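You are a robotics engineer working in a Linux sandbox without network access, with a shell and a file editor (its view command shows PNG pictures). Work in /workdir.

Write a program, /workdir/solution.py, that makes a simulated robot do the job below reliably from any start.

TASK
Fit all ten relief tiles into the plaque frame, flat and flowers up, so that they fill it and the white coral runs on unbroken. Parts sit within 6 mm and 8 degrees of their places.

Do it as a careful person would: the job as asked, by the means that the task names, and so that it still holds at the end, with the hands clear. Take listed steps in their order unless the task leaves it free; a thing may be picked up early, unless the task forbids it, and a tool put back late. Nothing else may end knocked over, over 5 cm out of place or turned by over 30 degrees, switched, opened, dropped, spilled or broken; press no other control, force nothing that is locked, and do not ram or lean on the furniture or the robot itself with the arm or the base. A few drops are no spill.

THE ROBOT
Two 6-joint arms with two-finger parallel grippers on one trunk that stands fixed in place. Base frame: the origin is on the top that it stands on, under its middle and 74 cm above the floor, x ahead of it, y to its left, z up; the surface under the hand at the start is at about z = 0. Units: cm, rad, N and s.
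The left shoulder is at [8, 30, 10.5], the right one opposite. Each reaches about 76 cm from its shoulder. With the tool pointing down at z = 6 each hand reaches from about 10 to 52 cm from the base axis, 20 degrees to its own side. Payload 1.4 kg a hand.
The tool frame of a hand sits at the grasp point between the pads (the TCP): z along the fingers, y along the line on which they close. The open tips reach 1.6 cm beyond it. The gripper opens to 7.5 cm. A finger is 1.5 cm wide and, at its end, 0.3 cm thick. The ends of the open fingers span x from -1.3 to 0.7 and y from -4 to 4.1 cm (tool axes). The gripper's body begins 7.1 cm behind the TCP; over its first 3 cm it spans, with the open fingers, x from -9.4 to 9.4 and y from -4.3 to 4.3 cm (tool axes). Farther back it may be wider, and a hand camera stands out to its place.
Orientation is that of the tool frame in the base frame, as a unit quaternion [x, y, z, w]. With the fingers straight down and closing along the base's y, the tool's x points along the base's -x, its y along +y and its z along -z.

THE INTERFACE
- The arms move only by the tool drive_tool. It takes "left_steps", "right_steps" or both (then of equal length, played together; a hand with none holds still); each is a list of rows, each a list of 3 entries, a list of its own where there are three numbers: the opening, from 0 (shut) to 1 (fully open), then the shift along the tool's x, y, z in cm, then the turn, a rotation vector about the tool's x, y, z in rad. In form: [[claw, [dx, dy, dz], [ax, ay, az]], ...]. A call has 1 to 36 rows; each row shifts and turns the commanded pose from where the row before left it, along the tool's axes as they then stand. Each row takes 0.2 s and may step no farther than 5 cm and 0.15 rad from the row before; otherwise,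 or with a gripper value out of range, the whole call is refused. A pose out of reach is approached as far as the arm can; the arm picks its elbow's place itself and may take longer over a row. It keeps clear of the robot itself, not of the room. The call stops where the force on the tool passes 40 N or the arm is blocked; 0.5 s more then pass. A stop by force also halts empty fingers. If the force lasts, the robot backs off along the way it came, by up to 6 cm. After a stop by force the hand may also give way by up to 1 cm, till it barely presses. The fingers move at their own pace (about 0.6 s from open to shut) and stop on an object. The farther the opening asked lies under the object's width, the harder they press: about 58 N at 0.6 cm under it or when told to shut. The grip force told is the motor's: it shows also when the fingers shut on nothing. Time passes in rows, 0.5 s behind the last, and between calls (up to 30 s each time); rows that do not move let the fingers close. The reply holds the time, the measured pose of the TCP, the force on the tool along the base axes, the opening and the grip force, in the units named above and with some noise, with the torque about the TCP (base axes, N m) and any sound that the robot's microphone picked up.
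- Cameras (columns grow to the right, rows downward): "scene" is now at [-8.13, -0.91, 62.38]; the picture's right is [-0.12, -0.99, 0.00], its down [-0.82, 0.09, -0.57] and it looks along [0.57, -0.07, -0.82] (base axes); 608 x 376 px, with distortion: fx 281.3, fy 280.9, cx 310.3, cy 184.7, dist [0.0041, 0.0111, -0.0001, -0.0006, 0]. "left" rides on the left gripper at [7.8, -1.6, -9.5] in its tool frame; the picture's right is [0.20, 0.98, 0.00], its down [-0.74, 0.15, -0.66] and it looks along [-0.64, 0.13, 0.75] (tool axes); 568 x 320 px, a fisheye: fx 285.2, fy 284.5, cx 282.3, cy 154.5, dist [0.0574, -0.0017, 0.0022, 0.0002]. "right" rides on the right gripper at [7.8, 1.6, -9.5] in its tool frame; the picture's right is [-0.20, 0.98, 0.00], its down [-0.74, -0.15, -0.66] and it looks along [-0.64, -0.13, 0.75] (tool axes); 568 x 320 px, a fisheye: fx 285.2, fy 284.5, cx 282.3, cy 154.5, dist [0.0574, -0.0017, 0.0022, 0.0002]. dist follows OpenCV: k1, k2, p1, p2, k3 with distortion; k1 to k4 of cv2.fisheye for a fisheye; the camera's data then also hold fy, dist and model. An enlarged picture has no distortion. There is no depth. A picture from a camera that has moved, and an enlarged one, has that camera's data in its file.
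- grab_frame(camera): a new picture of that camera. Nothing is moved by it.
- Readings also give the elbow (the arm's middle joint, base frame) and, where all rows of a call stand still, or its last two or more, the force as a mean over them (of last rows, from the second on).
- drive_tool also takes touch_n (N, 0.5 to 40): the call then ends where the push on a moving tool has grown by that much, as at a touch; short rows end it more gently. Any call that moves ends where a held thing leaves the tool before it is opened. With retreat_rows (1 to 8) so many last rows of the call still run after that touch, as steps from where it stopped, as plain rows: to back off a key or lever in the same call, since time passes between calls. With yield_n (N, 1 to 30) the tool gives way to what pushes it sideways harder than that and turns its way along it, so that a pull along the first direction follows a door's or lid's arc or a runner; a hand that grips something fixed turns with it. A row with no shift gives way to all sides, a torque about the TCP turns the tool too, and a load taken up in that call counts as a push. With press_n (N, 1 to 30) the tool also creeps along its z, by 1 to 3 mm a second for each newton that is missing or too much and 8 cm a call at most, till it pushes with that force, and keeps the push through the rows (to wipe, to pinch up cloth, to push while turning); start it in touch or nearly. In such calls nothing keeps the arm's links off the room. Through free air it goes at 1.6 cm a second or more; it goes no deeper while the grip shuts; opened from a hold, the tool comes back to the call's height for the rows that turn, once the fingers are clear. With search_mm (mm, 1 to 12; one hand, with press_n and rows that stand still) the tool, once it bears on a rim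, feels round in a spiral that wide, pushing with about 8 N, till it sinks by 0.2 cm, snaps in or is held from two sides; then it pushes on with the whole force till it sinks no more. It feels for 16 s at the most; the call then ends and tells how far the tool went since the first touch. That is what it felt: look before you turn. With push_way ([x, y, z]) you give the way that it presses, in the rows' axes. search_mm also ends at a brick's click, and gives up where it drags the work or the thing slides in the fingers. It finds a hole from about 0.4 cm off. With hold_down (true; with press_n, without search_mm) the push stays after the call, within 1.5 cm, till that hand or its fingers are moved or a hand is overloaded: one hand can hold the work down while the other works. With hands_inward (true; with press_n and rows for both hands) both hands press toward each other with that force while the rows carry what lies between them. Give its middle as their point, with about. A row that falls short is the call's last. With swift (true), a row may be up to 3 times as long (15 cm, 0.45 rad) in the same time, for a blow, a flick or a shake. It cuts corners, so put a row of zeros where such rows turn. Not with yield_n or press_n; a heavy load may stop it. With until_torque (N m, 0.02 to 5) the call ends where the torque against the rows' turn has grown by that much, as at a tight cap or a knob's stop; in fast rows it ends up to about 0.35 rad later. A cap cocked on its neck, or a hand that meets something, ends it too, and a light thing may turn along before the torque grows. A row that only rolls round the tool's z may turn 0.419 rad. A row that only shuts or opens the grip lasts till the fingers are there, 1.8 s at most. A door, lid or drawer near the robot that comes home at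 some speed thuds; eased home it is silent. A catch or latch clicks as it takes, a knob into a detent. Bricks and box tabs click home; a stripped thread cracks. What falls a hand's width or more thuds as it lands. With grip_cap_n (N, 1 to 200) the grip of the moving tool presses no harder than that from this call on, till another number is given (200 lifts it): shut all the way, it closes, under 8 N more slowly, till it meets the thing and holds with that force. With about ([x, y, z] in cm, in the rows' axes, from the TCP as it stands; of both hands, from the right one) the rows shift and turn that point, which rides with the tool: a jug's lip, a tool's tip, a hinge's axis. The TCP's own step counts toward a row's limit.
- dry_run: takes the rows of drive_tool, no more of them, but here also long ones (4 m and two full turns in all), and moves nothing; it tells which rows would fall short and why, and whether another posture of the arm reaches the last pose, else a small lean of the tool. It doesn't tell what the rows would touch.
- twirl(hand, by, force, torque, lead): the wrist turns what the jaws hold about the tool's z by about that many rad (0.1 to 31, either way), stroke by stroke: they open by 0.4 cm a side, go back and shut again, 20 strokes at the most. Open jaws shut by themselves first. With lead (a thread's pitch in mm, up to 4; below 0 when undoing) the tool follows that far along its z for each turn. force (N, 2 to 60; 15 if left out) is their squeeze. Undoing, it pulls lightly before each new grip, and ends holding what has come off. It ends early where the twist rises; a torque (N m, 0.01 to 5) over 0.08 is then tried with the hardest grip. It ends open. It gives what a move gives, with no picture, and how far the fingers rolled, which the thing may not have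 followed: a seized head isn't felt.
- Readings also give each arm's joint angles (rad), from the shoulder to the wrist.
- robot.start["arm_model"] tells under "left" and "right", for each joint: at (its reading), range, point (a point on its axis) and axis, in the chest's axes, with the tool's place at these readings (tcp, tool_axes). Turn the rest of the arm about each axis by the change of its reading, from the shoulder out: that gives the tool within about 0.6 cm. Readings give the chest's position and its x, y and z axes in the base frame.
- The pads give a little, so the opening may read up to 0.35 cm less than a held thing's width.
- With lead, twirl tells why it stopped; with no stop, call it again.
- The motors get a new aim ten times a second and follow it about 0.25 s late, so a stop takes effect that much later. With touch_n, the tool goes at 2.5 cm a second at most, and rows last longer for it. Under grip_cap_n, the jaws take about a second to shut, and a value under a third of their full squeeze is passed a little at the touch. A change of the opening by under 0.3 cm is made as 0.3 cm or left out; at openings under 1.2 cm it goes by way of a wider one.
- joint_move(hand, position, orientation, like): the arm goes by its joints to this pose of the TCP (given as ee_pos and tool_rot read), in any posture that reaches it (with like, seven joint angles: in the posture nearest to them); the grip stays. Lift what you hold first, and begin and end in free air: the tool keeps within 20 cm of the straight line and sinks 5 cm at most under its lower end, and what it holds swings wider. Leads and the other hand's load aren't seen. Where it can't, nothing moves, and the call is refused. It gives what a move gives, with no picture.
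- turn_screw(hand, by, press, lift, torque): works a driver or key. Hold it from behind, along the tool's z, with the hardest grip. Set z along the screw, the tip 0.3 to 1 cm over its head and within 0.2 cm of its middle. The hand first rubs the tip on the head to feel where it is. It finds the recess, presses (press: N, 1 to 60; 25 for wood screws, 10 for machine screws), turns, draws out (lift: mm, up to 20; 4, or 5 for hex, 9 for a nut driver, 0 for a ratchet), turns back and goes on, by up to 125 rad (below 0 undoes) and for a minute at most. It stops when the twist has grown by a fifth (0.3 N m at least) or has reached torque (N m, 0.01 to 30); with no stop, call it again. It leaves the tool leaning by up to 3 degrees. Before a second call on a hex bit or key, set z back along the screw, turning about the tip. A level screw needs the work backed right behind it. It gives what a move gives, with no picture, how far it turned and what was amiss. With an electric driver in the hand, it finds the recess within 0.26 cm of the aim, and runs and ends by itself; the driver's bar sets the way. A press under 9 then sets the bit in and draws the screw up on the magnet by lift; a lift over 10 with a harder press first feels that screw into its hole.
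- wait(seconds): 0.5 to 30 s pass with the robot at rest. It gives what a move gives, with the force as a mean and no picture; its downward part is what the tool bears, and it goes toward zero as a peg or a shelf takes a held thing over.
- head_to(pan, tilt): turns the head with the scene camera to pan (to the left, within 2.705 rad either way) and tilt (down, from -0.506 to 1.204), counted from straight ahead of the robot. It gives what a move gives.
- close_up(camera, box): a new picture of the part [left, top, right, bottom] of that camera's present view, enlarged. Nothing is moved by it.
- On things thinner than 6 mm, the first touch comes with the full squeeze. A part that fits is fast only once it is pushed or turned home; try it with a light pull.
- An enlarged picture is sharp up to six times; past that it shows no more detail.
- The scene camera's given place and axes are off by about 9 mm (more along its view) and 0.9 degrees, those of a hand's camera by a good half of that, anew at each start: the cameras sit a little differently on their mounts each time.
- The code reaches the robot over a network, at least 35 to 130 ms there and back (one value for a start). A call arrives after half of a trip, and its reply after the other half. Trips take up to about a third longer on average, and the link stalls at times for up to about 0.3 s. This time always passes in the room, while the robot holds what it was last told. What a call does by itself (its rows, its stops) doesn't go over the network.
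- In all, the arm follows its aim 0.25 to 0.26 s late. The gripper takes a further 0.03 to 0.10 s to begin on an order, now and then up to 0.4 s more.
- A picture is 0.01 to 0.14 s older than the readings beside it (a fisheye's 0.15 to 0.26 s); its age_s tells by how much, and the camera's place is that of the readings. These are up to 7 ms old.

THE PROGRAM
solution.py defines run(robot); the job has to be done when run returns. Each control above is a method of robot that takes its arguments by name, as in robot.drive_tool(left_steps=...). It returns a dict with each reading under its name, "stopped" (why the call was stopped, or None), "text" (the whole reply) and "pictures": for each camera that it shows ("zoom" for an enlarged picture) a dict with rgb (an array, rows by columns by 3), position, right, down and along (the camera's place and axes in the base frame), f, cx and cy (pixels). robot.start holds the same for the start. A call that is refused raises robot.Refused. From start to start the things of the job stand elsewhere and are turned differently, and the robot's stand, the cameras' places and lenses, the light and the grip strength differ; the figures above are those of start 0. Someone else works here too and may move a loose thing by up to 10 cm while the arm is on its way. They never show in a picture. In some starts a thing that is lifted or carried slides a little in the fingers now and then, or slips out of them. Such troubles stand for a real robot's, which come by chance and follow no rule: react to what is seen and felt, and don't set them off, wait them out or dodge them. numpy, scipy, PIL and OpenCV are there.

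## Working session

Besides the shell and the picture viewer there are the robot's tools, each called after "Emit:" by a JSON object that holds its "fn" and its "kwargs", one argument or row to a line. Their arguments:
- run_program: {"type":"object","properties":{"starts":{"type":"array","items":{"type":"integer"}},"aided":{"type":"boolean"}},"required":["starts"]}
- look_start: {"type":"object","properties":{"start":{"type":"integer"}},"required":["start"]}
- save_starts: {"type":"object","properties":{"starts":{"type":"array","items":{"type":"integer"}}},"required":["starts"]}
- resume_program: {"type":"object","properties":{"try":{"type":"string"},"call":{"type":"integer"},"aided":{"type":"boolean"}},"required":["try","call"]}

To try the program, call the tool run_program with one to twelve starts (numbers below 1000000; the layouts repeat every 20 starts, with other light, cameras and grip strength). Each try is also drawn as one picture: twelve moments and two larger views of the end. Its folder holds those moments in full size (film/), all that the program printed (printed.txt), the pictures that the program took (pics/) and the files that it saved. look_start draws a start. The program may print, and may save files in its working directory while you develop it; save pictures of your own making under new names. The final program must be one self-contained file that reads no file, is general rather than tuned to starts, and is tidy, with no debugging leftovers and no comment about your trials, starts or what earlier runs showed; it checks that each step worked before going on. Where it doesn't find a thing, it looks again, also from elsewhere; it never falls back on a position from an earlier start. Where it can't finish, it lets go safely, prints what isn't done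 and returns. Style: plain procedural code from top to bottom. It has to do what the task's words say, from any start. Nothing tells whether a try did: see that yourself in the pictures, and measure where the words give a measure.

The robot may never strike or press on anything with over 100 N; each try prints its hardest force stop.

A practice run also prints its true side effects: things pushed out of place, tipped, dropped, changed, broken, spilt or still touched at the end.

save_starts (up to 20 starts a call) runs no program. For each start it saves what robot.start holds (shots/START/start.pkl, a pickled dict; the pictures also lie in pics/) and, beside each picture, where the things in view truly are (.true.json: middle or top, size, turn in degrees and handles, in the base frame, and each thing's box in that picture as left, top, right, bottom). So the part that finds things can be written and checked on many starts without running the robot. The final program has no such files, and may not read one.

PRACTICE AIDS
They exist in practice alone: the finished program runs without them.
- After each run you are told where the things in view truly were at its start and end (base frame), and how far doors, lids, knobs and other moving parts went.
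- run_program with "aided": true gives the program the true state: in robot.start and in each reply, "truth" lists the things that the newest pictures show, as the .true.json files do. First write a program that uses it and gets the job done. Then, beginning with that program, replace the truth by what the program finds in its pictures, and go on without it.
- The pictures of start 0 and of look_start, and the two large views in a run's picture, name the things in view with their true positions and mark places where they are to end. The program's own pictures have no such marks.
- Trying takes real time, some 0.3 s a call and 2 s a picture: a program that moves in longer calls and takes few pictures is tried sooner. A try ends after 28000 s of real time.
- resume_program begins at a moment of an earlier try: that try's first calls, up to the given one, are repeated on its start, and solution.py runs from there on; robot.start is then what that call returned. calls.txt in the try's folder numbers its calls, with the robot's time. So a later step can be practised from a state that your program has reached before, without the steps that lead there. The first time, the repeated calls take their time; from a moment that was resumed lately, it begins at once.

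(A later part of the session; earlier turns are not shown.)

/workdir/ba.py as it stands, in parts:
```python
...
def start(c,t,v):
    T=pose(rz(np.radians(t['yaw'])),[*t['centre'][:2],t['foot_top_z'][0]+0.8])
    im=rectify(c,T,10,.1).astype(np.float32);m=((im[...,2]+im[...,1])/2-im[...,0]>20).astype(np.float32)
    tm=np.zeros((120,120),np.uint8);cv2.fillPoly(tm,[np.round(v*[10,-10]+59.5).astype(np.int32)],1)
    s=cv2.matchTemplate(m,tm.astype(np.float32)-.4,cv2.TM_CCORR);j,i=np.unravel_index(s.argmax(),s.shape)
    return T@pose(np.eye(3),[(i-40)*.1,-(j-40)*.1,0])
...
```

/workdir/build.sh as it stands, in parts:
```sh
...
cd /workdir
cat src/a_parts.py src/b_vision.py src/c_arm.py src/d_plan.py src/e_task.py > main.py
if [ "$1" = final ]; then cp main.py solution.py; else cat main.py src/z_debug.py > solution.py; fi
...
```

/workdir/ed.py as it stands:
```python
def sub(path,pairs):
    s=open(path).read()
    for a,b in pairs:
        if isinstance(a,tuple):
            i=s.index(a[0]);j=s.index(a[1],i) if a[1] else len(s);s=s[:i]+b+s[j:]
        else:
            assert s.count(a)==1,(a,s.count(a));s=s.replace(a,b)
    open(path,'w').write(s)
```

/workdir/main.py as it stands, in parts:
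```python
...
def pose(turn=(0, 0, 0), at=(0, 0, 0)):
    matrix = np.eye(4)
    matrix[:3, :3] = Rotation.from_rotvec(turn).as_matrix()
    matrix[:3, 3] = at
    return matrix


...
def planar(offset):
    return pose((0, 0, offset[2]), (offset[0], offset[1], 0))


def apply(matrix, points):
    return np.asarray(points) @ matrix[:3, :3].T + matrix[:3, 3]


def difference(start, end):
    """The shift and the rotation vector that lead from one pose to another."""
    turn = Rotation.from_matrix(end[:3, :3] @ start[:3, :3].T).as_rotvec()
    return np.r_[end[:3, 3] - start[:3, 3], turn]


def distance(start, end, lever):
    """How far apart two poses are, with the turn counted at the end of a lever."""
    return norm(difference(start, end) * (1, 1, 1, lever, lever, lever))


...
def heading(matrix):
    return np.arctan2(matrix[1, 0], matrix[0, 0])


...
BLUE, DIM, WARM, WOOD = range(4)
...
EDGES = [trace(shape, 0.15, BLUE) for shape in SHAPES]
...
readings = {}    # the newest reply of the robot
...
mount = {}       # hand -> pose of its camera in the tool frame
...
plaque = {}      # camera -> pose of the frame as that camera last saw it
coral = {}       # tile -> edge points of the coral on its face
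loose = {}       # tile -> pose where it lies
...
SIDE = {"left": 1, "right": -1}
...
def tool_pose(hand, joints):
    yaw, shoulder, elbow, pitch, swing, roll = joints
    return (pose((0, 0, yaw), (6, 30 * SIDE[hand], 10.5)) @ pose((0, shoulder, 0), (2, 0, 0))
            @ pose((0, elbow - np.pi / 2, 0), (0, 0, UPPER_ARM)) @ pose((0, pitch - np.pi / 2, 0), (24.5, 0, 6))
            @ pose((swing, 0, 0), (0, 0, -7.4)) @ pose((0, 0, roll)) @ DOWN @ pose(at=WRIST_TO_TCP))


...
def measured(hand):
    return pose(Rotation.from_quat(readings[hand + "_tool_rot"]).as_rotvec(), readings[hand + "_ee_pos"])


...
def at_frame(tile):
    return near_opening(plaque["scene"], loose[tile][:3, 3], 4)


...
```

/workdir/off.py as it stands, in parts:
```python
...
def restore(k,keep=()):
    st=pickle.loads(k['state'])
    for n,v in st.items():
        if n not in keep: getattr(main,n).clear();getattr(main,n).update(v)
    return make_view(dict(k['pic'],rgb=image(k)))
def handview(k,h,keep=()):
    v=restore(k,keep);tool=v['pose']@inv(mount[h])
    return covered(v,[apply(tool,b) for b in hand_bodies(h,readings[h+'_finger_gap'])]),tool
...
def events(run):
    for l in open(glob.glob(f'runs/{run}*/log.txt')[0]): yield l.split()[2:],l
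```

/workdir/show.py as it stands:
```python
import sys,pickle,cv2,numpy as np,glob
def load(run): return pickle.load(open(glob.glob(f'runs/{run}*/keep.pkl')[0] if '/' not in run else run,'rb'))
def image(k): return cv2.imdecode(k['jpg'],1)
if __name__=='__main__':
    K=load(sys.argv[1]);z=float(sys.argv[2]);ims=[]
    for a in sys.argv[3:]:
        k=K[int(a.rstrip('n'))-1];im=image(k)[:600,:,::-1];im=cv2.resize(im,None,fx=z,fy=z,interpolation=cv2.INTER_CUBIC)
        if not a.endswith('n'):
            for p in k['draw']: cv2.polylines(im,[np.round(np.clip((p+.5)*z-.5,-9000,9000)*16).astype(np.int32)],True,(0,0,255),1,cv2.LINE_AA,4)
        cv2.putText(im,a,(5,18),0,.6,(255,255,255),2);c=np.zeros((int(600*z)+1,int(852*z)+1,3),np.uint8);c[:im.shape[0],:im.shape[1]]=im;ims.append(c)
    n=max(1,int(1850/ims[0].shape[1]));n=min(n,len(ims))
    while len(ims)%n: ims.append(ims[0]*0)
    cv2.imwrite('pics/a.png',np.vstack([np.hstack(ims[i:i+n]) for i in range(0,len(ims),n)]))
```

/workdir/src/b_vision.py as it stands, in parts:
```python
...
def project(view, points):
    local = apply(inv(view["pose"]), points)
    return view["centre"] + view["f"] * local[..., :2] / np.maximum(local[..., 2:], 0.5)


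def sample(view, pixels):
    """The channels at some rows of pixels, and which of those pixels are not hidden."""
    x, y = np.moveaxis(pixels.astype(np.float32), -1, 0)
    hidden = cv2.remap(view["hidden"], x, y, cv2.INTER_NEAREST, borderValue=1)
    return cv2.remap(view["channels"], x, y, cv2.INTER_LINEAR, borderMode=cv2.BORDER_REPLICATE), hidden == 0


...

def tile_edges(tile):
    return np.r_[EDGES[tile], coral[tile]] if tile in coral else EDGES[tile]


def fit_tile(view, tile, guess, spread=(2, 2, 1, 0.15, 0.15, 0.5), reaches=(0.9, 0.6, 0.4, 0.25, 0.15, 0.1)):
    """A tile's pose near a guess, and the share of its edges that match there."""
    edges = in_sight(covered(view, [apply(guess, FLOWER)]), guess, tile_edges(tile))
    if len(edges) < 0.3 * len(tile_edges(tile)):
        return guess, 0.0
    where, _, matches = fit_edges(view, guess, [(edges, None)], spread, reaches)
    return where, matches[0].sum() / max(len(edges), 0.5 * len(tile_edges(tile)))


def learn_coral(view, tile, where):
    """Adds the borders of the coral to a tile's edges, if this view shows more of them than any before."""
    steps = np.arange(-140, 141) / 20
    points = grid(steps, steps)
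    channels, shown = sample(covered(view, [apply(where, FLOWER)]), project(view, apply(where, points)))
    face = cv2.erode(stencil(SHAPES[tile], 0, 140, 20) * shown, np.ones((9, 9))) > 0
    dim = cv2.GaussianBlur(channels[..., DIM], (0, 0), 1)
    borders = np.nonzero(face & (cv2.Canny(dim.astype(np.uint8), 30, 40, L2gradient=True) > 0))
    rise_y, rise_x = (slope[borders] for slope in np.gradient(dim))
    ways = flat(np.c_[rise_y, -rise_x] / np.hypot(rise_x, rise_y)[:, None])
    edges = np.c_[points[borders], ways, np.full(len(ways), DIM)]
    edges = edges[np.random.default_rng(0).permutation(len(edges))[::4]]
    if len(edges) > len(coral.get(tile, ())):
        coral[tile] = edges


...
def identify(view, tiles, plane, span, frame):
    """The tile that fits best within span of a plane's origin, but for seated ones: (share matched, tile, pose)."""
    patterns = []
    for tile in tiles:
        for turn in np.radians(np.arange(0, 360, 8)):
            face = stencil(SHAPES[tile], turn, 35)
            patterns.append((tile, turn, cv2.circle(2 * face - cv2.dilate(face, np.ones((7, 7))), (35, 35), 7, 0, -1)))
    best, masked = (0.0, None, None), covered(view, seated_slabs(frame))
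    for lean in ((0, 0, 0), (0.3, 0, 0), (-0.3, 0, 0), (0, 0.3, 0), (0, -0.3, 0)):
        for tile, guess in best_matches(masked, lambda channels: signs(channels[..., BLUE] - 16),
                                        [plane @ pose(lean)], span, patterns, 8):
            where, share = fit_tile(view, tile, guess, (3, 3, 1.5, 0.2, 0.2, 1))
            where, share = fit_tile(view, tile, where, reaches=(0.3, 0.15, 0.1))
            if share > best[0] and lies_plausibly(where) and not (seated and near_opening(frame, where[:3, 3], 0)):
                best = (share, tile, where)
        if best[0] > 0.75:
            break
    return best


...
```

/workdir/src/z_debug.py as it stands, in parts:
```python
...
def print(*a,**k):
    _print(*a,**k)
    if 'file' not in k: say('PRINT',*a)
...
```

```bash
cd /workdir && cat off.py | head -30; L=runs/016_start11/log.txt; sed -n '698,$p' $L | grep -v "steer\|plaque\|  home\|refit" | cut -c1-150 | awk 'NR<40 || NR>75' | head -90
```

```text
import main,pickle,sys,re,glob
from main import *
from show import load,image
np.set_printoptions(precision=2,suppress=True,linewidth=200)
def restore(k,keep=()):
    st=pickle.loads(k['state'])
    for n,v in st.items():
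        if n not in keep: getattr(main,n).clear();getattr(main,n).update(v)
    return make_view(dict(k['pic'],rgb=image(k)))
def handview(k,h,keep=()):
    v=restore(k,keep);tool=v['pose']@inv(mount[h])
    return covered(v,[apply(tool,b) for b in hand_bodies(h,readings[h+'_finger_gap'])]),tool
def draw(v,items,z=1.5):
    im=np.ascontiguousarray(v['rgb'].astype(np.uint8))[:400];im=cv2.resize(im,None,fx=z,fy=z,interpolation=cv2.INTER_CUBIC)
    for p in items: cv2.polylines(im,[np.round(np.clip((project(v,p)+.5)*z-.5,-9000,9000)*16).astype(np.int32)],True,(255,0,0),1,cv2.LINE_AA,4)
    return im[...,::-1]
def events(run):
    for l in open(glob.glob(f'runs/{run}*/log.txt')[0]): yield l.split()[2:],l
 795.2 c720     lie 3 off [-0.   -0.17  0.11] z 0.31..0.40 entry [-0.14  0.14  0.  ] clear -0.09 of 0.22
 795.2 c720     lie 3 off [-0.01  0.06  0.11] z -0.04..0.04 entry [-0.14  0.14  0.  ] clear 0.08 of 0.22
 795.2 c720 choose 5 ['left', 'right'] 0 cost 0.08 left lean 0 q [-1.08  0.82  1.13  1.2  -0.03  1.06] None tile [ 23.43 -10.79  -0.7    1.92  39.19]
 809.7 c724   identify p209 [ 23.43 -10.79] 0.65 5 [ 24.3  -12.25  -0.89   2.59  38.68]
 809.7 c724   sight 5 p209 share 0.65/82 [ 24.3  -12.25  -0.89   2.59  38.68] in tips [-1.96 -1.35  7.48] F [0.6, 0.4, -0.1] 81
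 809.7 c724 choose 5 ['left'] 0 cost 0.13 left lean 0 q [-1.08  0.85  1.09  1.17 -0.03  1.06] None tile [ 24.3  -12.25  -0.89   2.59  38.68]
 812.4 c727   identify p210 [ 24.3  -12.25] 0.63 5 [ 24.23 -11.91   0.09   0.69  39.5 ]
 812.4 c727   sight 5 p210 share 0.66/82 [ 24.23 -11.91   0.09   0.69  39.5 ] in tips [-0.77  0.15  2.56] F [-0.1, 0.4, 3.8] 81
 814.2 c730   sight 5 p211 share 0.60/2 [ 24.01 -11.94  -0.06   1.29  39.1 ] in tips [-0.45  0.06  3.52] F [-2.1, 4.2, -0.7] 81
 817.4 c734   STOP left stopped in row 3 (left hand): the force on the tool passed its limit at 51 N (the readings [-0.18  0.45  3.78 -0.04  0.01 -0. 
 817.4 c734 PRINT Tile 5: stopped in row 3 (left hand): the force on the tool passed its limit at 51 N (the readings are from after the stop); the com
 819.6 c735 choose 5 ['left', 'right'] 0 cost 0.09 left lean 0 q [-1.08  0.77  1.22  1.15 -0.    1.59] None tile [ 23.81 -11.79  -0.57   0.16  39.1 ]
 821.9 c738   sight 5 p213 share 0.67/2 [ 23.82 -10.78  -0.8    2.62  39.43] in tips [-1.09  0.91  7.22] F [-1.1, 2.2, -1.2] 81
 821.9 c738 choose 5 ['left'] 0 cost 0.11 left lean 0 q [-1.05  0.73  1.31  1.11 -0.05  1.57] None tile [ 23.82 -10.78  -0.8    2.62  39.43]
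 824.0 c741   sight 5 p214 share 0.66/2 [ 23.82 -10.93   0.04   0.75  39.78] in tips [-0.69 -0.29  2.56] F [0.8, -2.8, 0.2] 81
 825.2 c744   sight 5 p215 share 0.68/2 [ 23.64 -10.9   -0.18   1.55  39.4 ] in tips [-0.66  0.21  3.71] F [-2.5, 4.6, -1.1] 81
 828.5 c748   STOP left stopped in row 3 (left hand): the force on the tool passed its limit at 51 N (the readings [-0.52  0.1   3.52 -0.05  0.06  0.0
 828.5 c748 PRINT Tile 5: stopped in row 3 (left hand): the force on the tool passed its limit at 51 N (the readings are from after the stop); the com
 830.8 c749 choose 5 ['left', 'right'] 0 cost 0.09 left lean 0 q [-1.08  0.82  1.13  1.2  -0.02  1.07] None tile [ 23.42 -10.76  -0.67   1.44  39.4 ]
 833.0 c752   identify p217 [ 23.42 -10.76] 0.53 5 [ 22.77 -11.19   2.53   0.49  40.28]
 833.0 c752   sight 5 p217 share 0.54/82 [ 22.77 -11.19   2.53   0.49  40.28] in tips [ 0.07 -0.25  3.99] F [-2.1, 5.4, -1.3] 81
 833.0 c752 choose 5 ['left'] 0 cost 0.23 left lean 5 q [-1.13  0.74  1.13  1.23  0.07  1.14] None tile [ 22.77 -11.19   2.53   0.49  40.28]
 835.0 c755   identify p218 [ 22.77 -11.19] 0.57 5 [ 22.84 -11.14   2.56   0.31  40.34]
 835.0 c755   sight 5 p218 share 0.63/82 [ 22.84 -11.14   2.56   0.31  40.34] in tips [-0.34  0.11  3.41] F [-0.9, 4.3, -0.3] 83
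 844.4 c763   held 5 p220 share 0.87/1 moved [ 0.23  0.02 -0.11 -0.47  0.15 -0.03] gap 2.69 25.4 F [1.2, -4.1, 0.2]
 844.4 c763 seat 5 left [-0.67  0.09  2.07  1.   -0.1  -1.61]
 850.6 c766   held 5 p221 share 0.81/1 moved [-0.02 -0.01  0.03  0.19 -0.09  0.04] gap 2.69 25.1 F [1.1, 0.1, -1.4]
 850.6 c766     lie 5 off [-0.5   0.84 -0.78] z 4.90..5.05 entry [-0.37  0.1   0.  ] clear -0.42 of 0.18
 852.5 c769   held 5 p222 share 0.85/1 moved [-0.01 -0.    0.01  0.16 -0.1   0.08] gap 2.69 25.4 F [1.2, -0.2, 0.0]
 852.5 c769     lie 5 off [-0.74 -0.13 -0.21] z 3.10..3.12 entry [-0.38  0.11  0.  ] clear -0.07 of 0.19
 856.9 c774   held 5 p223 share 0.87/1 moved [ 0.02  0.   -0.03 -0.08  0.05 -0.08] gap 2.69 25.1 F [1.2, -1.7, 0.0]
 856.9 c774     lie 5 off [-0.56 -0.15  0.25] z 1.31..1.32 entry [-0.36  0.11  0.  ] clear -0.09 of 0.19
 859.7 c777   held 5 p224 share 0.83/1 moved [-0.02 -0.    0.03  0.2  -0.3   0.08] gap 2.69 25.5 F [-1.3, 1.3, -1.7]
 859.7 c777     lie 5 off [-0.46 -0.08 -0.05] z 1.36..1.43 entry [-0.37  0.1   0.  ] clear -0.01 of 0.18
 863.5 c781   held 5 p225 share 0.87/1 moved [ 0.02  0.   -0.02 -0.09  0.27 -0.07] gap 2.69 24.9 F [0.8, 0.3, 0.0]
 863.5 c781     lie 5 off [-0.51 -0.16 -0.  ] z 1.31..1.34 entry [-0.36  0.1   0.  ] clear -0.08 of 0.18
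 866.3 c784   held 5 p226 share 0.87/1 moved [-0.01 -0.    0.01  0.1  -0.19  0.03] gap 2.69 25.2 F [0.6, 0.4, -0.2]
 866.3 c784     lie 5 off [-0.47 -0.14 -0.03] z 1.28..1.31 entry [-0.37  0.1   0.  ] clear -0.06 of 0.18
 869.1 c787   held 5 p227 share 0.84/1 moved [-0.   -0.    0.    0.06 -0.07 -0.01] gap 2.69 25.0 F [-0.6, 0.6, -0.6]
 924.3 c848     lie 5 off [-0.54 -0.02  0.16] z 1.35..1.39 entry [-0.38  0.09  0.  ] clear 0.05 of 0.17
 927.0 c851   held 5 p246 share 0.83/1 moved [-0.   -0.    0.   -0.03 -0.01 -0.03] gap 2.69 24.9 F [1.2, -0.5, 0.7]
 927.0 c851     lie 5 off [-0.61 -0.06 -0.01] z 1.26..1.29 entry [-0.38  0.09  0.  ] clear 0.02 of 0.17
 929.7 c854   held 5 p247 share 0.83/1 moved [ 0.   -0.   -0.    0.08  0.09  0.01] gap 2.69 25.2 F [-1.2, -0.2, -2.1]
 929.7 c854     lie 5 off [-0.54 -0.08 -0.3 ] z 1.35..1.39 entry [-0.38  0.09  0.  ] clear -0.02 of 0.17
 932.2 c857   held 5 p248 share 0.85/1 moved [ 0.01  0.   -0.01 -0.12  0.03 -0.07] gap 2.69 25.1 F [1.6, -1.0, -0.3]
 932.2 c857     lie 5 off [-0.56 -0.14 -0.36] z 1.27..1.34 entry [-0.38  0.09  0.  ] clear -0.09 of 0.17
 936.9 c862   held 5 p249 share 0.86/1 moved [ 0.01  0.   -0.01 -0.09  0.11 -0.07] gap 2.69 25.3 F [2.3, -1.5, -0.5]
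 936.9 c862     lie 5 off [-0.54 -0.19  0.08] z 1.30..1.34 entry [-0.38  0.09  0.  ] clear -0.12 of 0.17
 939.5 c865   held 5 p250 share 0.83/1 moved [-0.02 -0.    0.02  0.15 -0.19  0.04] gap 2.69 25.4 F [-2.0, 0.9, -0.4]
 939.5 c865     lie 5 off [-0.47 -0.09  0.  ] z 1.39..1.40 entry [-0.38  0.09  0.  ] clear -0.01 of 0.17
 954.0 c870   STOP left stopped in row 11 (left hand): the force on the tool changed by as much as was asked; the  [ 0.08  0.2   0.21  0.02 -0.01 -0. 
 955.4 c871   STOP left stopped in row 4 (left hand): the force on the tool changed by as much as was asked; the c [ 0.1   0.21  3.95  0.02 -0.01 -0. 
 958.4 c873 SETDOWN
 958.4 c873 PRINT Tile 5: the tile does not go in.
 959.8 c874 choose 5 ['left', 'right'] 0 cost 0.13 left lean 0 q [-1.09  0.69  1.22  1.22 -0.    1.63] None tile [ 22.95 -11.17   2.52   0.26  40.68]
 962.0 c877   sight 5 p251 share 0.82/2 [ 22.94 -10.74   2.54   0.34  41.49] in tips [-0.67  1.14  7.63] F [0.7, -1.3, 0.5] 97
 962.0 c877 choose 5 ['left'] 0 cost 0.14 left lean 0 q [-1.09  0.69  1.24  1.23  0.    1.64] None tile [ 22.94 -10.74   2.54   0.34  41.49]
 964.1 c880   sight 5 p252 share 0.82/2 [ 22.9  -10.76   2.46   0.71  41.55] in tips [-0.5  -0.02  3.82] F [-0.3, -0.3, 1.2] 97
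 965.4 c883   sight 5 p253 share 0.82/2 [ 22.74 -10.84   2.5    0.82  41.28] in tips [-0.46 -0.05  3.29] F [-1.8, 3.5, 0.2] 97
 973.9 c891   held 5 p255 share 0.85/1 moved [ 0.13  0.01 -0.2   0.1   0.17 -0.31] gap 2.69 24.5 F [0.3, -0.7, -1.2]
 973.9 c891 seat 5 left [-0.73  0.17  2.    1.   -0.   -1.01]
 980.2 c894   held 5 p256 share 0.82/1 moved [ 0.01 -0.   -0.01 -0.01  0.08  0.01] gap 2.69 24.3 F [1.2, -1.5, -0.6]
 980.2 c894     lie 5 off [-0.3  -0.37 -0.23] z 5.54..5.84 entry [-0.41  0.1   0.  ] clear -0.31 of 0.18
 981.9 c897   held 5 p257 share 0.77/1 moved [-0.01 -0.    0.01  0.15 -0.1   0.02] gap 2.69 24.6 F [-1.0, -0.2, 0.1]
 981.9 c897     lie 5 off [-0.71 -0.17  0.01] z 3.07..3.09 entry [-0.43  0.1   0.  ] clear -0.09 of 0.18
 984.4 c901   held 5 p258 share 0.74/1 moved [-0.   -0.    0.    0.03  0.03  0.01] gap 2.69 24.9 F [-0.3, 1.2, -0.9]
 984.4 c901     lie 5 off [-0.56 -0.11 -0.18] z 1.22..1.25 entry [-0.43  0.1   0.  ] clear -0.04 of 0.18
 987.1 c905   held 5 p259 share 0.74/1 moved [-0.    0.    0.   -0.03 -0.03 -0.04] gap 2.69 25.0 F [-1.5, 1.0, -1.9]
 987.1 c905     lie 5 off [-0.5  -0.05  0.23] z 1.37..1.37 entry [-0.43  0.1   0.  ] clear 0.01 of 0.18
 990.8 c906     press 0.08
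 990.8 c908   held 5 p260 share 0.78/1 moved [ 0.01 -0.01 -0.01  0.23  0.34  0.07] gap 2.69 24.7 F [-1.4, 1.6, -0.5]
 990.8 c908     lie 5 off [-0.51  0.07 -0.06] z 0.51..0.58 entry [-0.43  0.1   0.  ] clear 0.14 of 0.18
 994.8 c909     press 0.15000000000000002
 994.8 c911   held 5 p261 share 0.84/1 moved [ 0.01 -0.01 -0.03  0.4  -0.38  0.01] gap 2.69 24.9 F [0.3, -0.5, 2.3]
 994.8 c911     lie 5 off [-0.5   0.02 -0.35] z 0.19..0.23 entry [-0.43  0.1   0.  ] clear 0.08 of 0.18
 996.9 c912     press 0
 996.9 c914   held 5 p262 share 0.84/1 moved [-0.01 -0.    0.01  0.07 -0.2  -0.03] gap 2.69 24.8 F [-0.9, 2.9, 3.0]
 996.9 c914     lie 5 off [-0.45  0.01 -0.39] z 0.18..0.22 entry [-0.43  0.1   0.  ] clear 0.06 of 0.18
 999.1 c915     press 0
 999.1 c917   held 5 p263 share 0.82/1 moved [-0.01  0.    0.   -0.02 -0.72 -0.11] gap 2.69 24.8 F [-0.2, 3.4, 2.4]
 999.1 c917     lie 5 off [-0.42  0.01 -0.4 ] z 0.19..0.24 entry [-0.44  0.1   0.  ] clear 0.06 of 0.18
1001.4 c918     press 0
1001.4 c920   held 5 p264 share 0.82/1 moved [-0.    0.    0.   -0.01 -0.13 -0.  ] gap 2.69 24.4 F [-0.1, 3.5, 1.3]
1001.4 c920     lie 5 off [-0.41  0.   -0.41] z 0.19..0.24 entry [-0.43  0.1   0.  ] clear 0.05 of 0.18
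1005.9 c924     lie 5 off [-0.38  0.01 -0.31] z 0.17..0.27 entry [-0.41  0.1   0.  ] clear 0.06 of 0.18
1005.9 c924     lie 5 off [-0.28  0.01 -0.31] z 0.00..0.11 entry [-0.41  0.1   0.  ] clear 0.07 of 0.18
1005.9 c924     lie 5 off [-0.38  0.01 -0.31] z 0.17..0.27 entry [-0.41  0.1   0.  ] clear 0.06 of 0.18
1005.9 c924   judge left 5 p265 share 0.80/1 OK
1005.9 c924 SEATED 5 1:[-0.3   0.05 -0.66] 7:[-0.36  0.15 -0.49] 4:[-0.29 -0.02  0.13] 8:[-0.28  0.08 -0.58] 2:[-0.15  0.    0.04] 0:[-0.04  0.04 -0.0
1018.6 c931     lie 1 off [-0.26 -0.07 -0.25] z 0.27..0.35 entry [-0.07  0.07  0.  ] clear -0.20 of 0.01
```

```bash
cd /workdir && L=runs/016_start11/log.txt; awk '$1>863 && $1<872' $L | cut -c1-170; for r in 016_start6 016_start11 016_start12 016_start13; do echo $r; awk '/ seat /{n=0;t=$4} /held/{n++} /press/{p++} /SEATED/{printf "%s:%d/%d ",t,n,p;p=0}' runs/$r/log.txt; echo; done
```

```text
 863.5 c779     steer 2 err [ 0.   -0.06  0.01  0.11 -0.1  -0.13] trail [ 0.03 -0.12  0.29 -0.86 -0.02  0.12]
 863.5 c781   held 5 p225 share 0.87/1 moved [ 0.02  0.   -0.02 -0.09  0.27 -0.07] gap 2.69 24.9 F [0.8, 0.3, 0.0]
 863.5 c781   plaque p225 left 0.59/13 [34.6  10.82  2.11] [1.28 1.41 0.34] 1:0.78 7:0.69 4:0.69 8:0.90 2:0.73 0:0.76 9:0.73 6:0.41 3:0.58
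 863.5 c781     lie 5 off [-0.51 -0.16 -0.  ] z 1.31..1.34 entry [-0.36  0.1   0.  ] clear -0.08 of 0.18
 866.3 c782     steer 1 err [ 0.01  0.01  0.02 -0.02  0.02 -0.07] trail [ 0.04 -0.11  0.32 -0.88  0.01  0.05]
 866.3 c784   held 5 p226 share 0.87/1 moved [-0.01 -0.    0.01  0.1  -0.19  0.03] gap 2.69 25.2 F [0.6, 0.4, -0.2]
 866.3 c784   plaque p226 left 0.59/13 [34.61 10.81  2.11] [1.28 1.33 0.32] 1:0.81 7:0.68 4:0.70 8:0.90 2:0.69 0:0.78 9:0.73 6:0.42 3:0.58
 866.3 c784     lie 5 off [-0.47 -0.14 -0.03] z 1.28..1.31 entry [-0.37  0.1   0.  ] clear -0.06 of 0.18
 869.1 c785     steer 1 err [ 0.02  0.02  0.03  0.08 -0.25 -0.06] trail [ 0.06 -0.09  0.34 -0.8  -0.24 -0.02]
 869.1 c787   held 5 p227 share 0.84/1 moved [-0.   -0.    0.    0.06 -0.07 -0.01] gap 2.69 25.0 F [-0.6, 0.6, -0.6]
 869.1 c787   plaque p227 left 0.59/12 [34.61 10.82  2.11] [1.31 1.43 0.3 ] 1:0.79 7:0.69 4:0.69 8:0.91 2:0.77 0:0.78 9:0.73 6:0.40 3:0.56
 869.1 c787     lie 5 off [-0.46 -0.13 -0.  ] z 1.27..1.30 entry [-0.37  0.1   0.  ] clear -0.05 of 0.18
016_start6
1:6/3 7:6/3 5:7/4 4:7/4 8:6/3 2:5/2 0:7/4 9:6/2 6:6/3 3:6/3 
016_start11
1:8/5 7:7/4 4:6/3 8:13/7 2:6/2 0:7/4 9:8/4 6:12/5 3:6/3 5:9/5 
016_start12
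1:8/5 7:7/2 5:7/3 4:14/7 8:9/6 2:5/2 0:7/4 9:8/5 6:10/4 3:9/4 
016_start13
1:8/5 7:9/5 5:6/3 4:7/4 8:7/4 2:8/4 0:8/5 9:8/4 6:8/3 3:12/3 
```

```bash
cd /workdir && cat > /tmp/m.py <<'EOF'
from off import *
for run in ['016_start6','016_start11','016_start12','016_start13']:
    K=load(run);D={'left':[],'right':[]}
    for k in K[25:]:
        if k['pic']['f']>0 and image(k).shape[0]==image(k).shape[1]:
            v=restore(k)
            h=min(SIDE,key=lambda h:norm(measured(h)[:3,3]-v['pose'][:3,3]))
            D[h].append(difference(np.eye(4),inv(measured(h))@v['pose']@inv(mount[h]))*[1,1,1,57,57,57])
    for h in D: print(run,h,len(D[h]),np.median(D[h],0),np.std(D[h],0))
EOF
PYTHONPATH=. python3 /tmp/m.py; grep -m3 -A2 close_up runs/016_start11/calls.txt | cut -c1-400; python3 -c "
import pickle;s=pickle.load(open('shots/0/start.pkl','rb'));print(s.keys())"
```

```text
4 10.4 s close_up
5 12.5 s drive_tool
6 12.6 s close_up
7 17.7 s drive_tool
8 17.8 s close_up
9 19.8 s drive_tool
10 19.9 s close_up
dict_keys(['stopped', 'text', 't', 'left_ee_pos', 'left_tool_rot', 'left_ft_force', 'left_torque', 'left_finger_gap', 'left_grip_force', 'left_joint angles', 'left_elbow', 'right_ee_pos', 'right_tool_rot', 'right_ft_force', 'right_torque', 'right_finger_gap', 'right_grip_force', 'right_joint angles', 'right_elbow', 'chest position', 'chest axes', 'head pan, tilt', 'pictures', 'arm_model'])Traceback (most recent call last):
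  File "/tmp/m.py", line 1, in <module>
    from off import *
  File "/workdir/off.py", line 1, in <module>
    import main,pickle,sys,re,glob
  File "/workdir/main.py", line 10, in <module>
    import cv2
ModuleNotFoundError: No module named 'cv2'
```

```bash
cd /workdir && python3 /tmp/m.py
```

```text
016_start6 left 112 [ 0.01 -0.03  0.02  0.07  0.02  0.02] [0.09 0.06 0.03 0.1  0.07 0.05]
016_start6 right 42 [-0.07  0.04 -0.03 -0.03  0.04  0.01] [0.06 0.05 0.02 0.1  0.1  0.06]
016_start11 left 185 [-0.08  0.01  0.    0.04  0.03  0.09] [0.1  0.09 0.02 0.06 0.07 0.05]
016_start11 right 49 [-0.03  0.11  0.04 -0.03  0.16  0.03] [0.07 0.03 0.02 0.06 0.05 0.05]
016_start12 left 118 [ 0.04 -0.03  0.02 -0.04  0.03  0.02] [0.08 0.08 0.03 0.06 0.06 0.04]
016_start12 right 44 [-0.04  0.13 -0.03 -0.07 -0.01 -0.03] [0.08 0.06 0.03 0.05 0.09 0.05]
016_start13 left 103 [ 0.1   0.01 -0.01  0.03 -0.02  0.  ] [0.07 0.09 0.02 0.06 0.05 0.04]
016_start13 right 71 [ 0.04 -0.05  0.01 -0.04  0.08  0.06] [0.08 0.05 0.02 0.07 0.06 0.05]
```

```bash
cd /workdir && cat > /tmp/m.py <<'EOF'
from off import *
K=load('016_start11')
for k in K[22:75:2]+K[215:232]:
    if image(k).shape[0]==image(k).shape[1]:
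        v=restore(k)
        h=min(SIDE,key=lambda h:norm(measured(h)[:3,3]-v['pose'][:3,3]))
        t=v['pose']@inv(mount[h])
        print(k['id'],h,'%.0f'%readings['t'],difference(measured(h),t)*[1,1,1,57,57,57],'tool',difference(np.eye(4),inv(measured(h))@t)[:3],readings[h+'_ee_pos'],difference(measured(h),tool_pose(h,readings[h+'_joint angles']))[:3])
print(k['pic'])
EOF
python3 /tmp/m.py
```

```text
Traceback (most recent call last):
  File "/tmp/m.py", line 8, in <module>
    print(k['id'],h,'%.0f'%readings['t'],difference(measured(h),t)*[1,1,1,57,57,57],'tool',difference(np.eye(4),inv(measured(h))@t)[:3],readings[h+'_ee_pos'],difference(measured(h),tool_pose(h,readings[h+'_joint angles']))[:3])
                                                                                                                                                                                     ~~~~~~~~~^^^^^^^^^^^^^^^^^^^^^^^^^^^^^^^
  File "/workdir/main.py", line 634, in tool_pose
    yaw, shoulder, elbow, pitch, swing, roll = joints
    ^^^^^^^^^^^^^^^^^^^^^^^^^^^^^^^^^^^^^^^^
ValueError: too many values to unpack (expected 6)
```

```bash
cd /workdir && sed -i "s/,difference(measured(h),tool_pose(h,readings\[h+'_joint angles'\]))\[:3\]//" /tmp/m.py && python3 /tmp/m.py
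```

```text
23 left 78 [-0.09  0.04  0.    0.1   0.03 -0.06] tool [ 0.04 -0.09  0.  ] [24.26, 34.61, 6.98]
25 left 85 [-0.09  0.03 -0.04  0.07  0.12 -0.11] tool [ 0.04 -0.09  0.04] [24.38, 34.77, 10.06]
27 left 90 [-0.02 -0.01 -0.01 -0.01  0.02 -0.14] tool [ 0.   -0.03  0.01] [39.15, 20.76, 7.22]
29 left 98 [-0.06 -0.03 -0.01  0.09  0.03 -0.09] tool [ 0.   -0.07  0.01] [39.54, 20.93, 4.36]
31 left 103 [-0.04 -0.01 -0.01  0.09  0.04 -0.14] tool [ 0.01 -0.04  0.01] [40.0, 21.16, 3.98]
33 left 106 [-0.02  0.02  0.    0.13  0.07 -0.05] tool [ 0.03 -0.01 -0.  ] [40.08, 21.28, 3.98]
37 right 133 [ 0.12  0.04 -0.04  0.19  0.05 -0.02] tool [-0.04  0.12  0.04] [34.01, -21.24, 6.36]
39 right 141 [ 0.13  0.04 -0.03  0.13  0.06 -0.07] tool [-0.04  0.12  0.03] [34.14, -21.32, 9.57]
41 right 154 [ 0.05  0.06 -0.02  0.02  0.1  -0.01] tool [-0.04  0.07  0.02] [13.44, 10.62, 5.84]
43 left 179 [-0.02 -0.01 -0.02  0.05  0.04 -0.11] tool [ 0.   -0.02  0.02] [12.95, 11.94, 6.01]
45 left 187 [-0.03 -0.01 -0.01  0.    0.04 -0.03] tool [ 0.01 -0.03  0.01] [13.21, 11.48, 8.93]
47 left 192 [-0.02 -0.02  0.02 -0.    0.1  -0.06] tool [-0.01 -0.03 -0.02] [31.41, 20.2, 6.68]
49 left 196 [ 0.01 -0.03 -0.    0.01  0.02 -0.07] tool [-0.03 -0.01  0.  ] [31.62, 20.06, 3.84]
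51 left 199 [ 0.   -0.01  0.02  0.04 -0.01 -0.06] tool [-0.01 -0.   -0.02] [31.59, 20.57, 3.75]
53 left 205 [-0.02  0.01 -0.02  0.    0.02 -0.18] tool [ 0.03 -0.01  0.02] [31.51, 20.87, 6.38]
55 left 215 [ 0.14  0.1   0.01 -0.01 -0.07 -0.01] tool [-0.17  0.03 -0.02] [23.93, -10.88, 3.51]
57 left 219 [ 0.17  0.12 -0.03  0.07 -0.02 -0.08] tool [-0.21  0.03  0.02] [23.85, -11.31, 4.6]
59 left 226 [ 0.18  0.12 -0.02  0.03 -0.04 -0.12] tool [-0.21  0.03  0.01] [23.61, -11.0, 7.72]
61 left 229 [ 0.16  0.12 -0.02 -0.04 -0.04 -0.19] tool [-0.19  0.03  0.01] [24.17, -11.38, 4.42]
63 left 236 [ 0.13  0.13  0.02 -0.02 -0.   -0.03] tool [-0.17  0.06 -0.03] [23.62, -10.98, 7.71]
65 left 239 [ 0.13  0.12  0.04 -0.04 -0.09 -0.11] tool [-0.17  0.05 -0.05] [23.97, -11.32, 4.27]
67 left 246 [ 0.13  0.1   0.02  0.03 -0.05 -0.07] tool [-0.16  0.03 -0.03] [23.41, -11.03, 7.63]
69 left 249 [ 0.15  0.11  0.01  0.04  0.   -0.05] tool [-0.18  0.03 -0.02] [24.02, -11.23, 4.48]
71 left 256 [ 0.13  0.12  0.01  0.   -0.07 -0.11] tool [-0.17  0.05 -0.02] [23.14, -10.99, 7.52]
73 left 260 [ 0.13  0.14 -0.02 -0.15 -0.02 -0.14] tool [-0.18  0.06  0.01] [23.88, -11.21, 4.38]
75 left 266 [ 0.13  0.13  0.02  0.   -0.04 -0.13] tool [-0.17  0.05 -0.02] [23.34, -10.99, 7.68]
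216 left 827 [ 0.17  0.15  0.01 -0.06 -0.03 -0.11] tool [-0.22  0.05 -0.03] [22.97, -10.99, 3.13]
217 left 833 [ 0.1   0.07  0.01 -0.11  0.03 -0.08] tool [-0.1   0.07 -0.01] [22.82, -10.61, 7.66]
218 left 835 [ 0.07  0.07  0.02 -0.04  0.05 -0.17] tool [-0.07  0.07 -0.01] [22.26, -11.19, 7.1]
219 left 838 [ 0.11  0.06  0.    0.06 -0.07 -0.05] tool [-0.11  0.06  0.01] [22.22, -11.15, 4.05]
220 left 844 [ 0.1   0.02  0.04  0.06  0.01 -0.2 ] tool [-0.1   0.02 -0.03] [22.29, -11.16, 10.12]
221 left 851 [-0.16  0.1  -0.02  0.09  0.02 -0.09] tool [-0.03 -0.19  0.03] [29.63, 14.92, 8.86]
222 left 852 [-0.15  0.11  0.03  0.09  0.01 -0.01] tool [-0.01 -0.19 -0.02] [28.67, 15.03, 7.0]
223 left 857 [-0.15  0.11  0.01  0.11  0.07 -0.07] tool [-0.01 -0.19 -0.01] [28.66, 14.86, 5.19]
224 left 860 [-0.18  0.14 -0.01  0.1   0.06 -0.02] tool [-0.01 -0.22  0.02] [28.75, 14.76, 5.29]
225 left 864 [-0.17  0.08 -0.02  0.16 -0.04 -0.08] tool [-0.05 -0.18  0.03] [28.71, 14.88, 5.22]
226 left 866 [-0.18  0.08 -0.02  0.17 -0.02 -0.09] tool [-0.05 -0.19  0.03] [28.76, 14.84, 5.19]
227 left 869 [-0.17  0.09 -0.02  0.2  -0.02 -0.08] tool [-0.03 -0.19  0.03] [28.76, 14.83, 5.19]
228 left 875 [-0.15  0.12  0.02  0.14 -0.04 -0.09] tool [-0.01 -0.19 -0.02] [28.78, 14.8, 5.25]
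229 left 878 [-0.16  0.13 -0.01  0.11 -0.07 -0.04] tool [ 0.   -0.2   0.02] [28.74, 14.79, 5.25]
230 left 880 [-0.16  0.13  0.01  0.1  -0.   -0.15] tool [ 0.   -0.2  -0.01] [28.75, 14.84, 5.23]
231 left 883 [-0.18  0.12 -0.01  0.15 -0.06 -0.15] tool [-0.02 -0.22  0.02] [28.71, 14.9, 5.23]
232 left 886 [-0.18  0.15 -0.01  0.17  0.02 -0.01] tool [ 0.   -0.24  0.02] [28.82, 14.83, 5.3]
{'position': array([33.22, 22.53, 14.03]), 'right': array([ 0.88, -0.47, -0.04]), 'down': array([-0.3 , -0.63,  0.72]), 'along': array([-0.36, -0.62, -0.7 ]), 'f': 264.0, 'cx': 426.0, 'cy': 426.0, 'age_s': 0.215}
```

```bash
cd /workdir && cat > /tmp/m.py <<'EOF'
from off import *
X=[];Y=[]
for run in ['016_start6','016_start11','016_start12','016_start13','010_start1','010_start2','010_start4']:
    K=load(run);prev=None
    for w,l in events(run):
        if w and w[0]=='seat': prev=None
        if w and w[0]=='plaque' and w[2]!='scene':
            i=int(w[1][1:]);h=w[2]
            if i>=len(K): continue
            F=pickle.loads(K[i]['state'])['plaque'][h];k=K[i-1]['pic'];c=np.array(k['position']);R=np.c_[k['right'],k['down'],k['along']]
            st=pickle.loads(K[i-1]['state']);tcp=np.array(st['readings'][h+'_ee_pos'])
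            if prev is not None and prev[0]==i-1 and st['jaws'][h]==0:
                d=tcp-prev[2]
                if d[2]<-1.2 and norm(d[:2])<1.2:
                    E=F[:3,:3]@planar((0,0,heading(F)))[:3,:3].T
                    pt=inv(F)@np.r_[tcp[:2],F[2,3],1]
                    X.append((d-E@d)[:2]);Y.append((F@pt-prev[1]@pt)[:2])
            prev=(i,F,tcp)
X=np.array(X).ravel();Y=np.array(Y).ravel();print(len(X),X.std(),Y.std(),(X@Y)/(X@X),(Y-X).std(),abs(X).max())
EOF
python3 /tmp/m.py
```

```text
268 0.09031382027085662 0.17045227420878967 0.9663012220498456 0.14656099840396075 0.31402180561850257
```

```bash
cd /workdir && cat > /tmp/e.py <<'EOF'
from ed import sub
sub('src/b_vision.py',[
('''def learn_coral(''','''def spill(view, tile, where):
    """The share of a band round the outline that is blue, as when the outline has settled on a coral branch."""
    edges = EDGES[tile]
    band = np.array([edges[:, :3] + width * np.cross(edges[:, 3:6], (0, 0, 1)) for width in (0.3, 0.6, 0.9)])
    channels, shown = sample(view, project(view, apply(where, band)))
    return np.sum(shown & (channels[..., BLUE] > 16)) / max(shown.sum(), 1)


def refit(view, tile, guess, alone):
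    """The best of several fits near a guess: (share matched, pose). A tile that lies alone has no blue round it."""
    sight = guess[:3, 3] - view["pose"][:3, 3]
    fits = [fit_tile(view, tile, pose(at=farther * sight) @ guess, reaches=reaches)
            for farther in (0, -0.12, 0.12) for reaches in (REACHES, REACHES[2:])]
    return max(((share - (alone and spill(view, tile, where)), where) for where, share in fits), key=first)


def learn_coral('''),
('''def tile_edges(tile):''','''REACHES = (0.9, 0.6, 0.4, 0.25, 0.15, 0.1)


def tile_edges(tile):'''),
('reaches=(0.9, 0.6, 0.4, 0.25, 0.15, 0.1)):','reaches=REACHES):'),
('''reaches=(0.3, 0.15, 0.1))
            if share > best[0]''','''reaches=(0.3, 0.15, 0.1))
            share -= spill(view, tile, where)
            if share > best[0]'''),
])
EOF
python3 /tmp/e.py; ./build.sh; cat > sp.py <<'EOF'
from dbg import *
import time
cv2.setNumThreads(1)
out=[]
for run in sys.argv[1:]:
    K=load(run);h=None;seen=set()
    for w,l in events(run):
        if w and w[0] in('refit','sight'):
            t=int(w[1]);i=int(w[2][1:])
            if i in seen: continue
            seen.add(i);k=K[i-1];v=restore(k);h=min(SIDE,key=lambda h:norm(measured(h)[:3,3]-v['pose'][:3,3]))
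            v,tool=handview(k,h)
            if t not in loose or at_frame(t): continue
            if run=='016_start11' and t==5 and i<219: coral.pop(5,None)
            t0=time.time();s,wh=refit(v,t,loose[t],True);dt=time.time()-t0
            r=(s,wh)
            if s<0.72 or t not in coral:
                f,_,th=identify(v,[t],pose(at=loose[t][:3,3]),14,plaque.get(h,plaque['scene']));r=max(r,(f,th),key=first)
            old=pickle.loads(K[min(i,len(K)-1)]['state'])['loose'].get(t)
            d=distance(old,r[1],4) if old is not None else -1
            out.append((t,s,r[0],spill(v,t,r[1]),distance(wh,r[1],4),dt))
            if d>0.5 or r[0]<0.68 or (s>.45 and distance(wh,r[1],4)>.5): print(run,i,t,'refit %.2f best %.2f spill %.2f apart %.2f vs old %.2f'%(s,r[0],out[-1][3],out[-1][4],d),r[1][:3,3])
R=np.array(out);print(len(R),'time',R[:,5].mean())
for t in range(10): m=R[:,0]==t;print(t,np.percentile(R[m,2],[0,10,50]),'spill',np.percentile(R[m,3],[50,90,100]))
EOF
(python3 sp.py 016_start11 016_start12 010_start1 010_start2 > o1.txt 2>&1 &  python3 sp.py 016_start6 016_start13 010_start3 010_start4 > o2.txt 2>&1; wait); cat o1.txt o2.txt
```

```text
016_start11 54 5 refit 0.76 best 0.76 spill 0.00 apart 0.01 vs old 3.88 [ 23.84 -10.92   2.49]
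016_start11 55 5 refit 0.44 best 0.44 spill 0.16 apart 0.00 vs old 2.95 [ 25.17 -11.17  -3.06]
016_start11 56 5 refit 0.47 best 0.50 spill 0.13 apart 1.80 vs old 1.79 [ 24.28 -11.1    0.58]
016_start11 57 5 refit 0.43 best 0.72 spill 0.00 apart 3.11 vs old 2.71 [ 23.8  -11.14   2.48]
016_start11 58 5 refit 0.45 best 0.78 spill 0.07 apart 3.11 vs old 2.54 [ 23.29 -11.47   0.82]
016_start11 59 5 refit 0.40 best 0.76 spill 0.00 apart 3.70 vs old 3.45 [ 23.8  -11.1    2.43]
016_start11 60 5 refit 0.48 best 0.49 spill 0.14 apart 0.87 vs old 0.35 [ 24.48 -11.13   0.07]
016_start11 61 5 refit 0.44 best 0.61 spill 0.01 apart 2.45 vs old 2.16 [ 24.12 -11.03   1.89]
016_start11 62 5 refit 0.43 best 0.73 spill 0.00 apart 2.81 vs old 2.57 [ 23.58 -10.94   1.81]
016_start11 63 5 refit 0.43 best 0.76 spill 0.00 apart 3.99 vs old 3.45 [ 23.64 -11.05   2.46]
016_start11 64 5 refit 0.48 best 0.48 spill 0.14 apart 0.00 vs old 0.42 [ 24.53 -11.04  -0.38]
016_start11 65 5 refit 0.45 best 0.62 spill 0.00 apart 2.49 vs old 2.16 [ 23.94 -11.     1.95]
016_start11 66 5 refit 0.67 best 0.72 spill 0.00 apart 0.01 vs old 2.55 [ 23.44 -10.91   1.88]
016_start11 67 5 refit 0.41 best 0.77 spill 0.00 apart 3.67 vs old 3.42 [ 23.57 -11.04   2.47]
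016_start11 68 5 refit 0.48 best 0.48 spill 0.14 apart 0.00 vs old 0.51 [ 24.57 -11.01  -0.43]
016_start11 69 5 refit 0.43 best 0.63 spill 0.00 apart 2.51 vs old 2.18 [ 23.86 -11.     1.92]
016_start11 70 5 refit 0.68 best 0.73 spill 0.00 apart 0.00 vs old 2.58 [ 23.28 -10.89   1.71]
016_start11 71 5 refit 0.41 best 0.77 spill 0.00 apart 3.72 vs old 3.39 [ 23.47 -11.07   2.47]
016_start11 72 5 refit 0.48 best 0.48 spill 0.14 apart 0.00 vs old 0.42 [ 24.39 -10.99  -0.36]
016_start11 73 5 refit 0.44 best 0.62 spill 0.00 apart 2.50 vs old 2.17 [ 23.83 -10.97   1.97]
016_start11 74 5 refit 0.44 best 0.77 spill 0.08 apart 2.91 vs old 2.62 [ 23.   -11.47   0.9 ]
016_start11 75 5 refit 0.42 best 0.77 spill 0.00 apart 3.87 vs old 3.40 [ 23.32 -11.02   2.5 ]
016_start11 76 5 refit 0.48 best 0.48 spill 0.14 apart 0.00 vs old 0.36 [ 24.27 -10.96  -0.28]
016_start11 77 5 refit 0.43 best 0.63 spill 0.00 apart 2.57 vs old 2.21 [ 23.63 -10.94   1.92]
016_start11 78 5 refit 0.43 best 0.72 spill 0.00 apart 2.84 vs old 2.55 [ 23.12 -10.85   1.82]
016_start11 79 5 refit 0.42 best 0.76 spill 0.00 apart 3.93 vs old 3.43 [ 23.13 -10.97   2.45]
016_start11 80 5 refit 0.48 best 0.48 spill 0.14 apart 0.00 vs old 0.42 [ 24.16 -10.84  -0.33]
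016_start11 81 5 refit 0.44 best 0.73 spill 0.00 apart 3.01 vs old 2.62 [ 23.31 -10.94   2.47]
016_start11 82 5 refit 0.42 best 0.74 spill 0.00 apart 3.18 vs old 2.71 [ 23.08 -11.01   2.45]
016_start11 83 5 refit 0.44 best 0.73 spill 0.00 apart 2.95 vs old 2.55 [ 22.9  -10.78   1.69]
016_start11 84 5 refit 0.41 best 0.76 spill 0.00 apart 3.61 vs old 3.39 [ 23.08 -10.96   2.45]
016_start11 85 5 refit 0.46 best 0.46 spill 0.17 apart 0.00 vs old 0.45 [ 24.07 -10.92  -0.32]
016_start11 86 5 refit 0.43 best 0.75 spill 0.00 apart 2.97 vs old 2.68 [ 23.25 -10.93   2.43]
016_start11 87 5 refit 0.42 best 0.76 spill 0.08 apart 3.03 vs old 2.66 [ 22.49 -11.33   0.78]
016_start11 107 8 refit 0.97 best 0.97 spill 0.00 apart 0.00 vs old 2.20 [ 54.49 -14.8    0.96]
016_start11 209 5 refit 0.30 best 0.50 spill 0.09 apart 3.21 vs old 3.26 [ 24.16 -10.59  -0.59]
016_start11 210 5 refit 0.43 best 0.53 spill 0.10 apart 2.52 vs old 2.63 [24.48 -9.85 -1.43]
016_start11 211 5 refit 0.46 best 0.46 spill 0.08 apart 0.00 vs old 1.84 [ 23.36 -11.52   1.6 ]
016_start11 212 5 refit 0.47 best 0.79 spill 0.00 apart 0.94 vs old 2.77 [ 22.76 -11.05   1.88]
016_start11 213 5 refit 0.45 best 0.76 spill 0.00 apart 4.01 vs old 3.37 [ 23.06 -10.93   2.48]
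016_start11 214 5 refit 0.44 best 0.44 spill 0.18 apart 0.00 vs old 0.55 [ 23.98 -10.91  -0.41]
016_start11 215 5 refit 0.43 best 0.74 spill 0.00 apart 3.16 vs old 2.72 [ 22.97 -10.99   2.46]
016_start11 216 5 refit 0.45 best 0.72 spill 0.00 apart 2.96 vs old 2.56 [ 22.81 -10.78   1.81]
016_start12 22 1 refit 0.52 best 0.95 spill 0.00 apart 0.88 vs old 0.01 [23.64 34.99  2.04]
016_start12 57 5 refit 0.02 best 0.67 spill 0.00 apart 2.14 vs old 0.51 [25.26 -9.05  1.94]
016_start12 129 0 refit 0.64 best 0.67 spill 0.00 apart 0.04 vs old 0.02 [18.27 47.82  0.99]
010_start1 107 8 refit 0.57 best 0.99 spill 0.00 apart 2.85 vs old 0.01 [13.94 13.22  1.4 ]
010_start2 192 3 refit 0.51 best 0.93 spill 0.00 apart 0.61 vs old 0.02 [49.39 58.9   2.23]
010_start2 208 3 refit 0.67 best 0.67 spill 0.00 apart 0.00 vs old 0.01 [49.5  59.22  1.71]
010_start2 222 3 refit 0.56 best 0.56 spill 0.00 apart 0.00 vs old 0.02 [ 29.82 -11.89   2.05]
307 time 0.04988400011963487
0 [0.67 0.73 0.82] spill [0. 0. 0.]
1 [0.92 0.94 0.96] spill [0. 0. 0.]
2 [0.8  0.84 0.89] spill [0. 0. 0.]
3 [0.56 0.82 0.93] spill [0. 0. 0.]
4 [0.82 0.84 0.88] spill [0. 0. 0.]
5 [0.44 0.48 0.74] spill [0.   0.14 0.18]
6 [0.85 0.87 0.91] spill [0. 0. 0.]
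7 [0.76 0.79 0.85] spill [0. 0. 0.]
8 [0.72 0.86 0.95] spill [0. 0. 0.]
9 [0.79 0.81 0.86] spill [0. 0. 0.]
016_start6 67 4 refit 0.88 best 0.88 spill 0.00 apart 0.00 vs old 1.95 [57.5  25.08  1.07]
016_start6 71 4 refit 0.86 best 0.86 spill 0.00 apart 0.00 vs old 1.96 [57.81 25.19  1.06]
016_start6 74 4 refit 0.86 best 0.86 spill 0.00 apart 0.00 vs old 1.98 [57.56 25.19  1.04]
016_start13 171 3 refit 0.91 best 0.91 spill 0.00 apart 0.00 vs old 1.87 [47.14 55.13  1.21]
016_start13 177 3 refit 0.94 best 0.94 spill 0.00 apart 0.00 vs old 2.30 [48.34 54.69  1.69]
010_start3 159 6 refit 0.83 best 0.97 spill 0.00 apart 0.54 vs old 0.02 [ 19.45 -35.66   1.53]
010_start4 54 5 refit -0.12 best 0.30 spill 0.15 apart 8.71 vs old 7.92 [ 10.96 -20.31  -1.18]
010_start4 165 3 refit 0.78 best 0.96 spill 0.00 apart 1.28 vs old 0.01 [40.78 54.9   1.11]
254 time 0.05357415845074991
0 [0.82 0.82 0.87] spill [0. 0. 0.]
1 [0.9  0.91 0.96] spill [0. 0. 0.]
2 [0.83 0.85 0.9 ] spill [0. 0. 0.]
3 [0.73 0.89 0.94] spill [0. 0. 0.]
4 [0.84 0.87 0.91] spill [0. 0. 0.]
5 [0.3  0.73 0.83] spill [0.   0.   0.15]
6 [0.81 0.86 0.9 ] spill [0. 0. 0.]
7 [0.72 0.8  0.86] spill [0. 0. 0.]
8 [0.84 0.92 0.96] spill [0. 0. 0.]
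9 [0.78 0.81 0.87] spill [0. 0. 0.]
```

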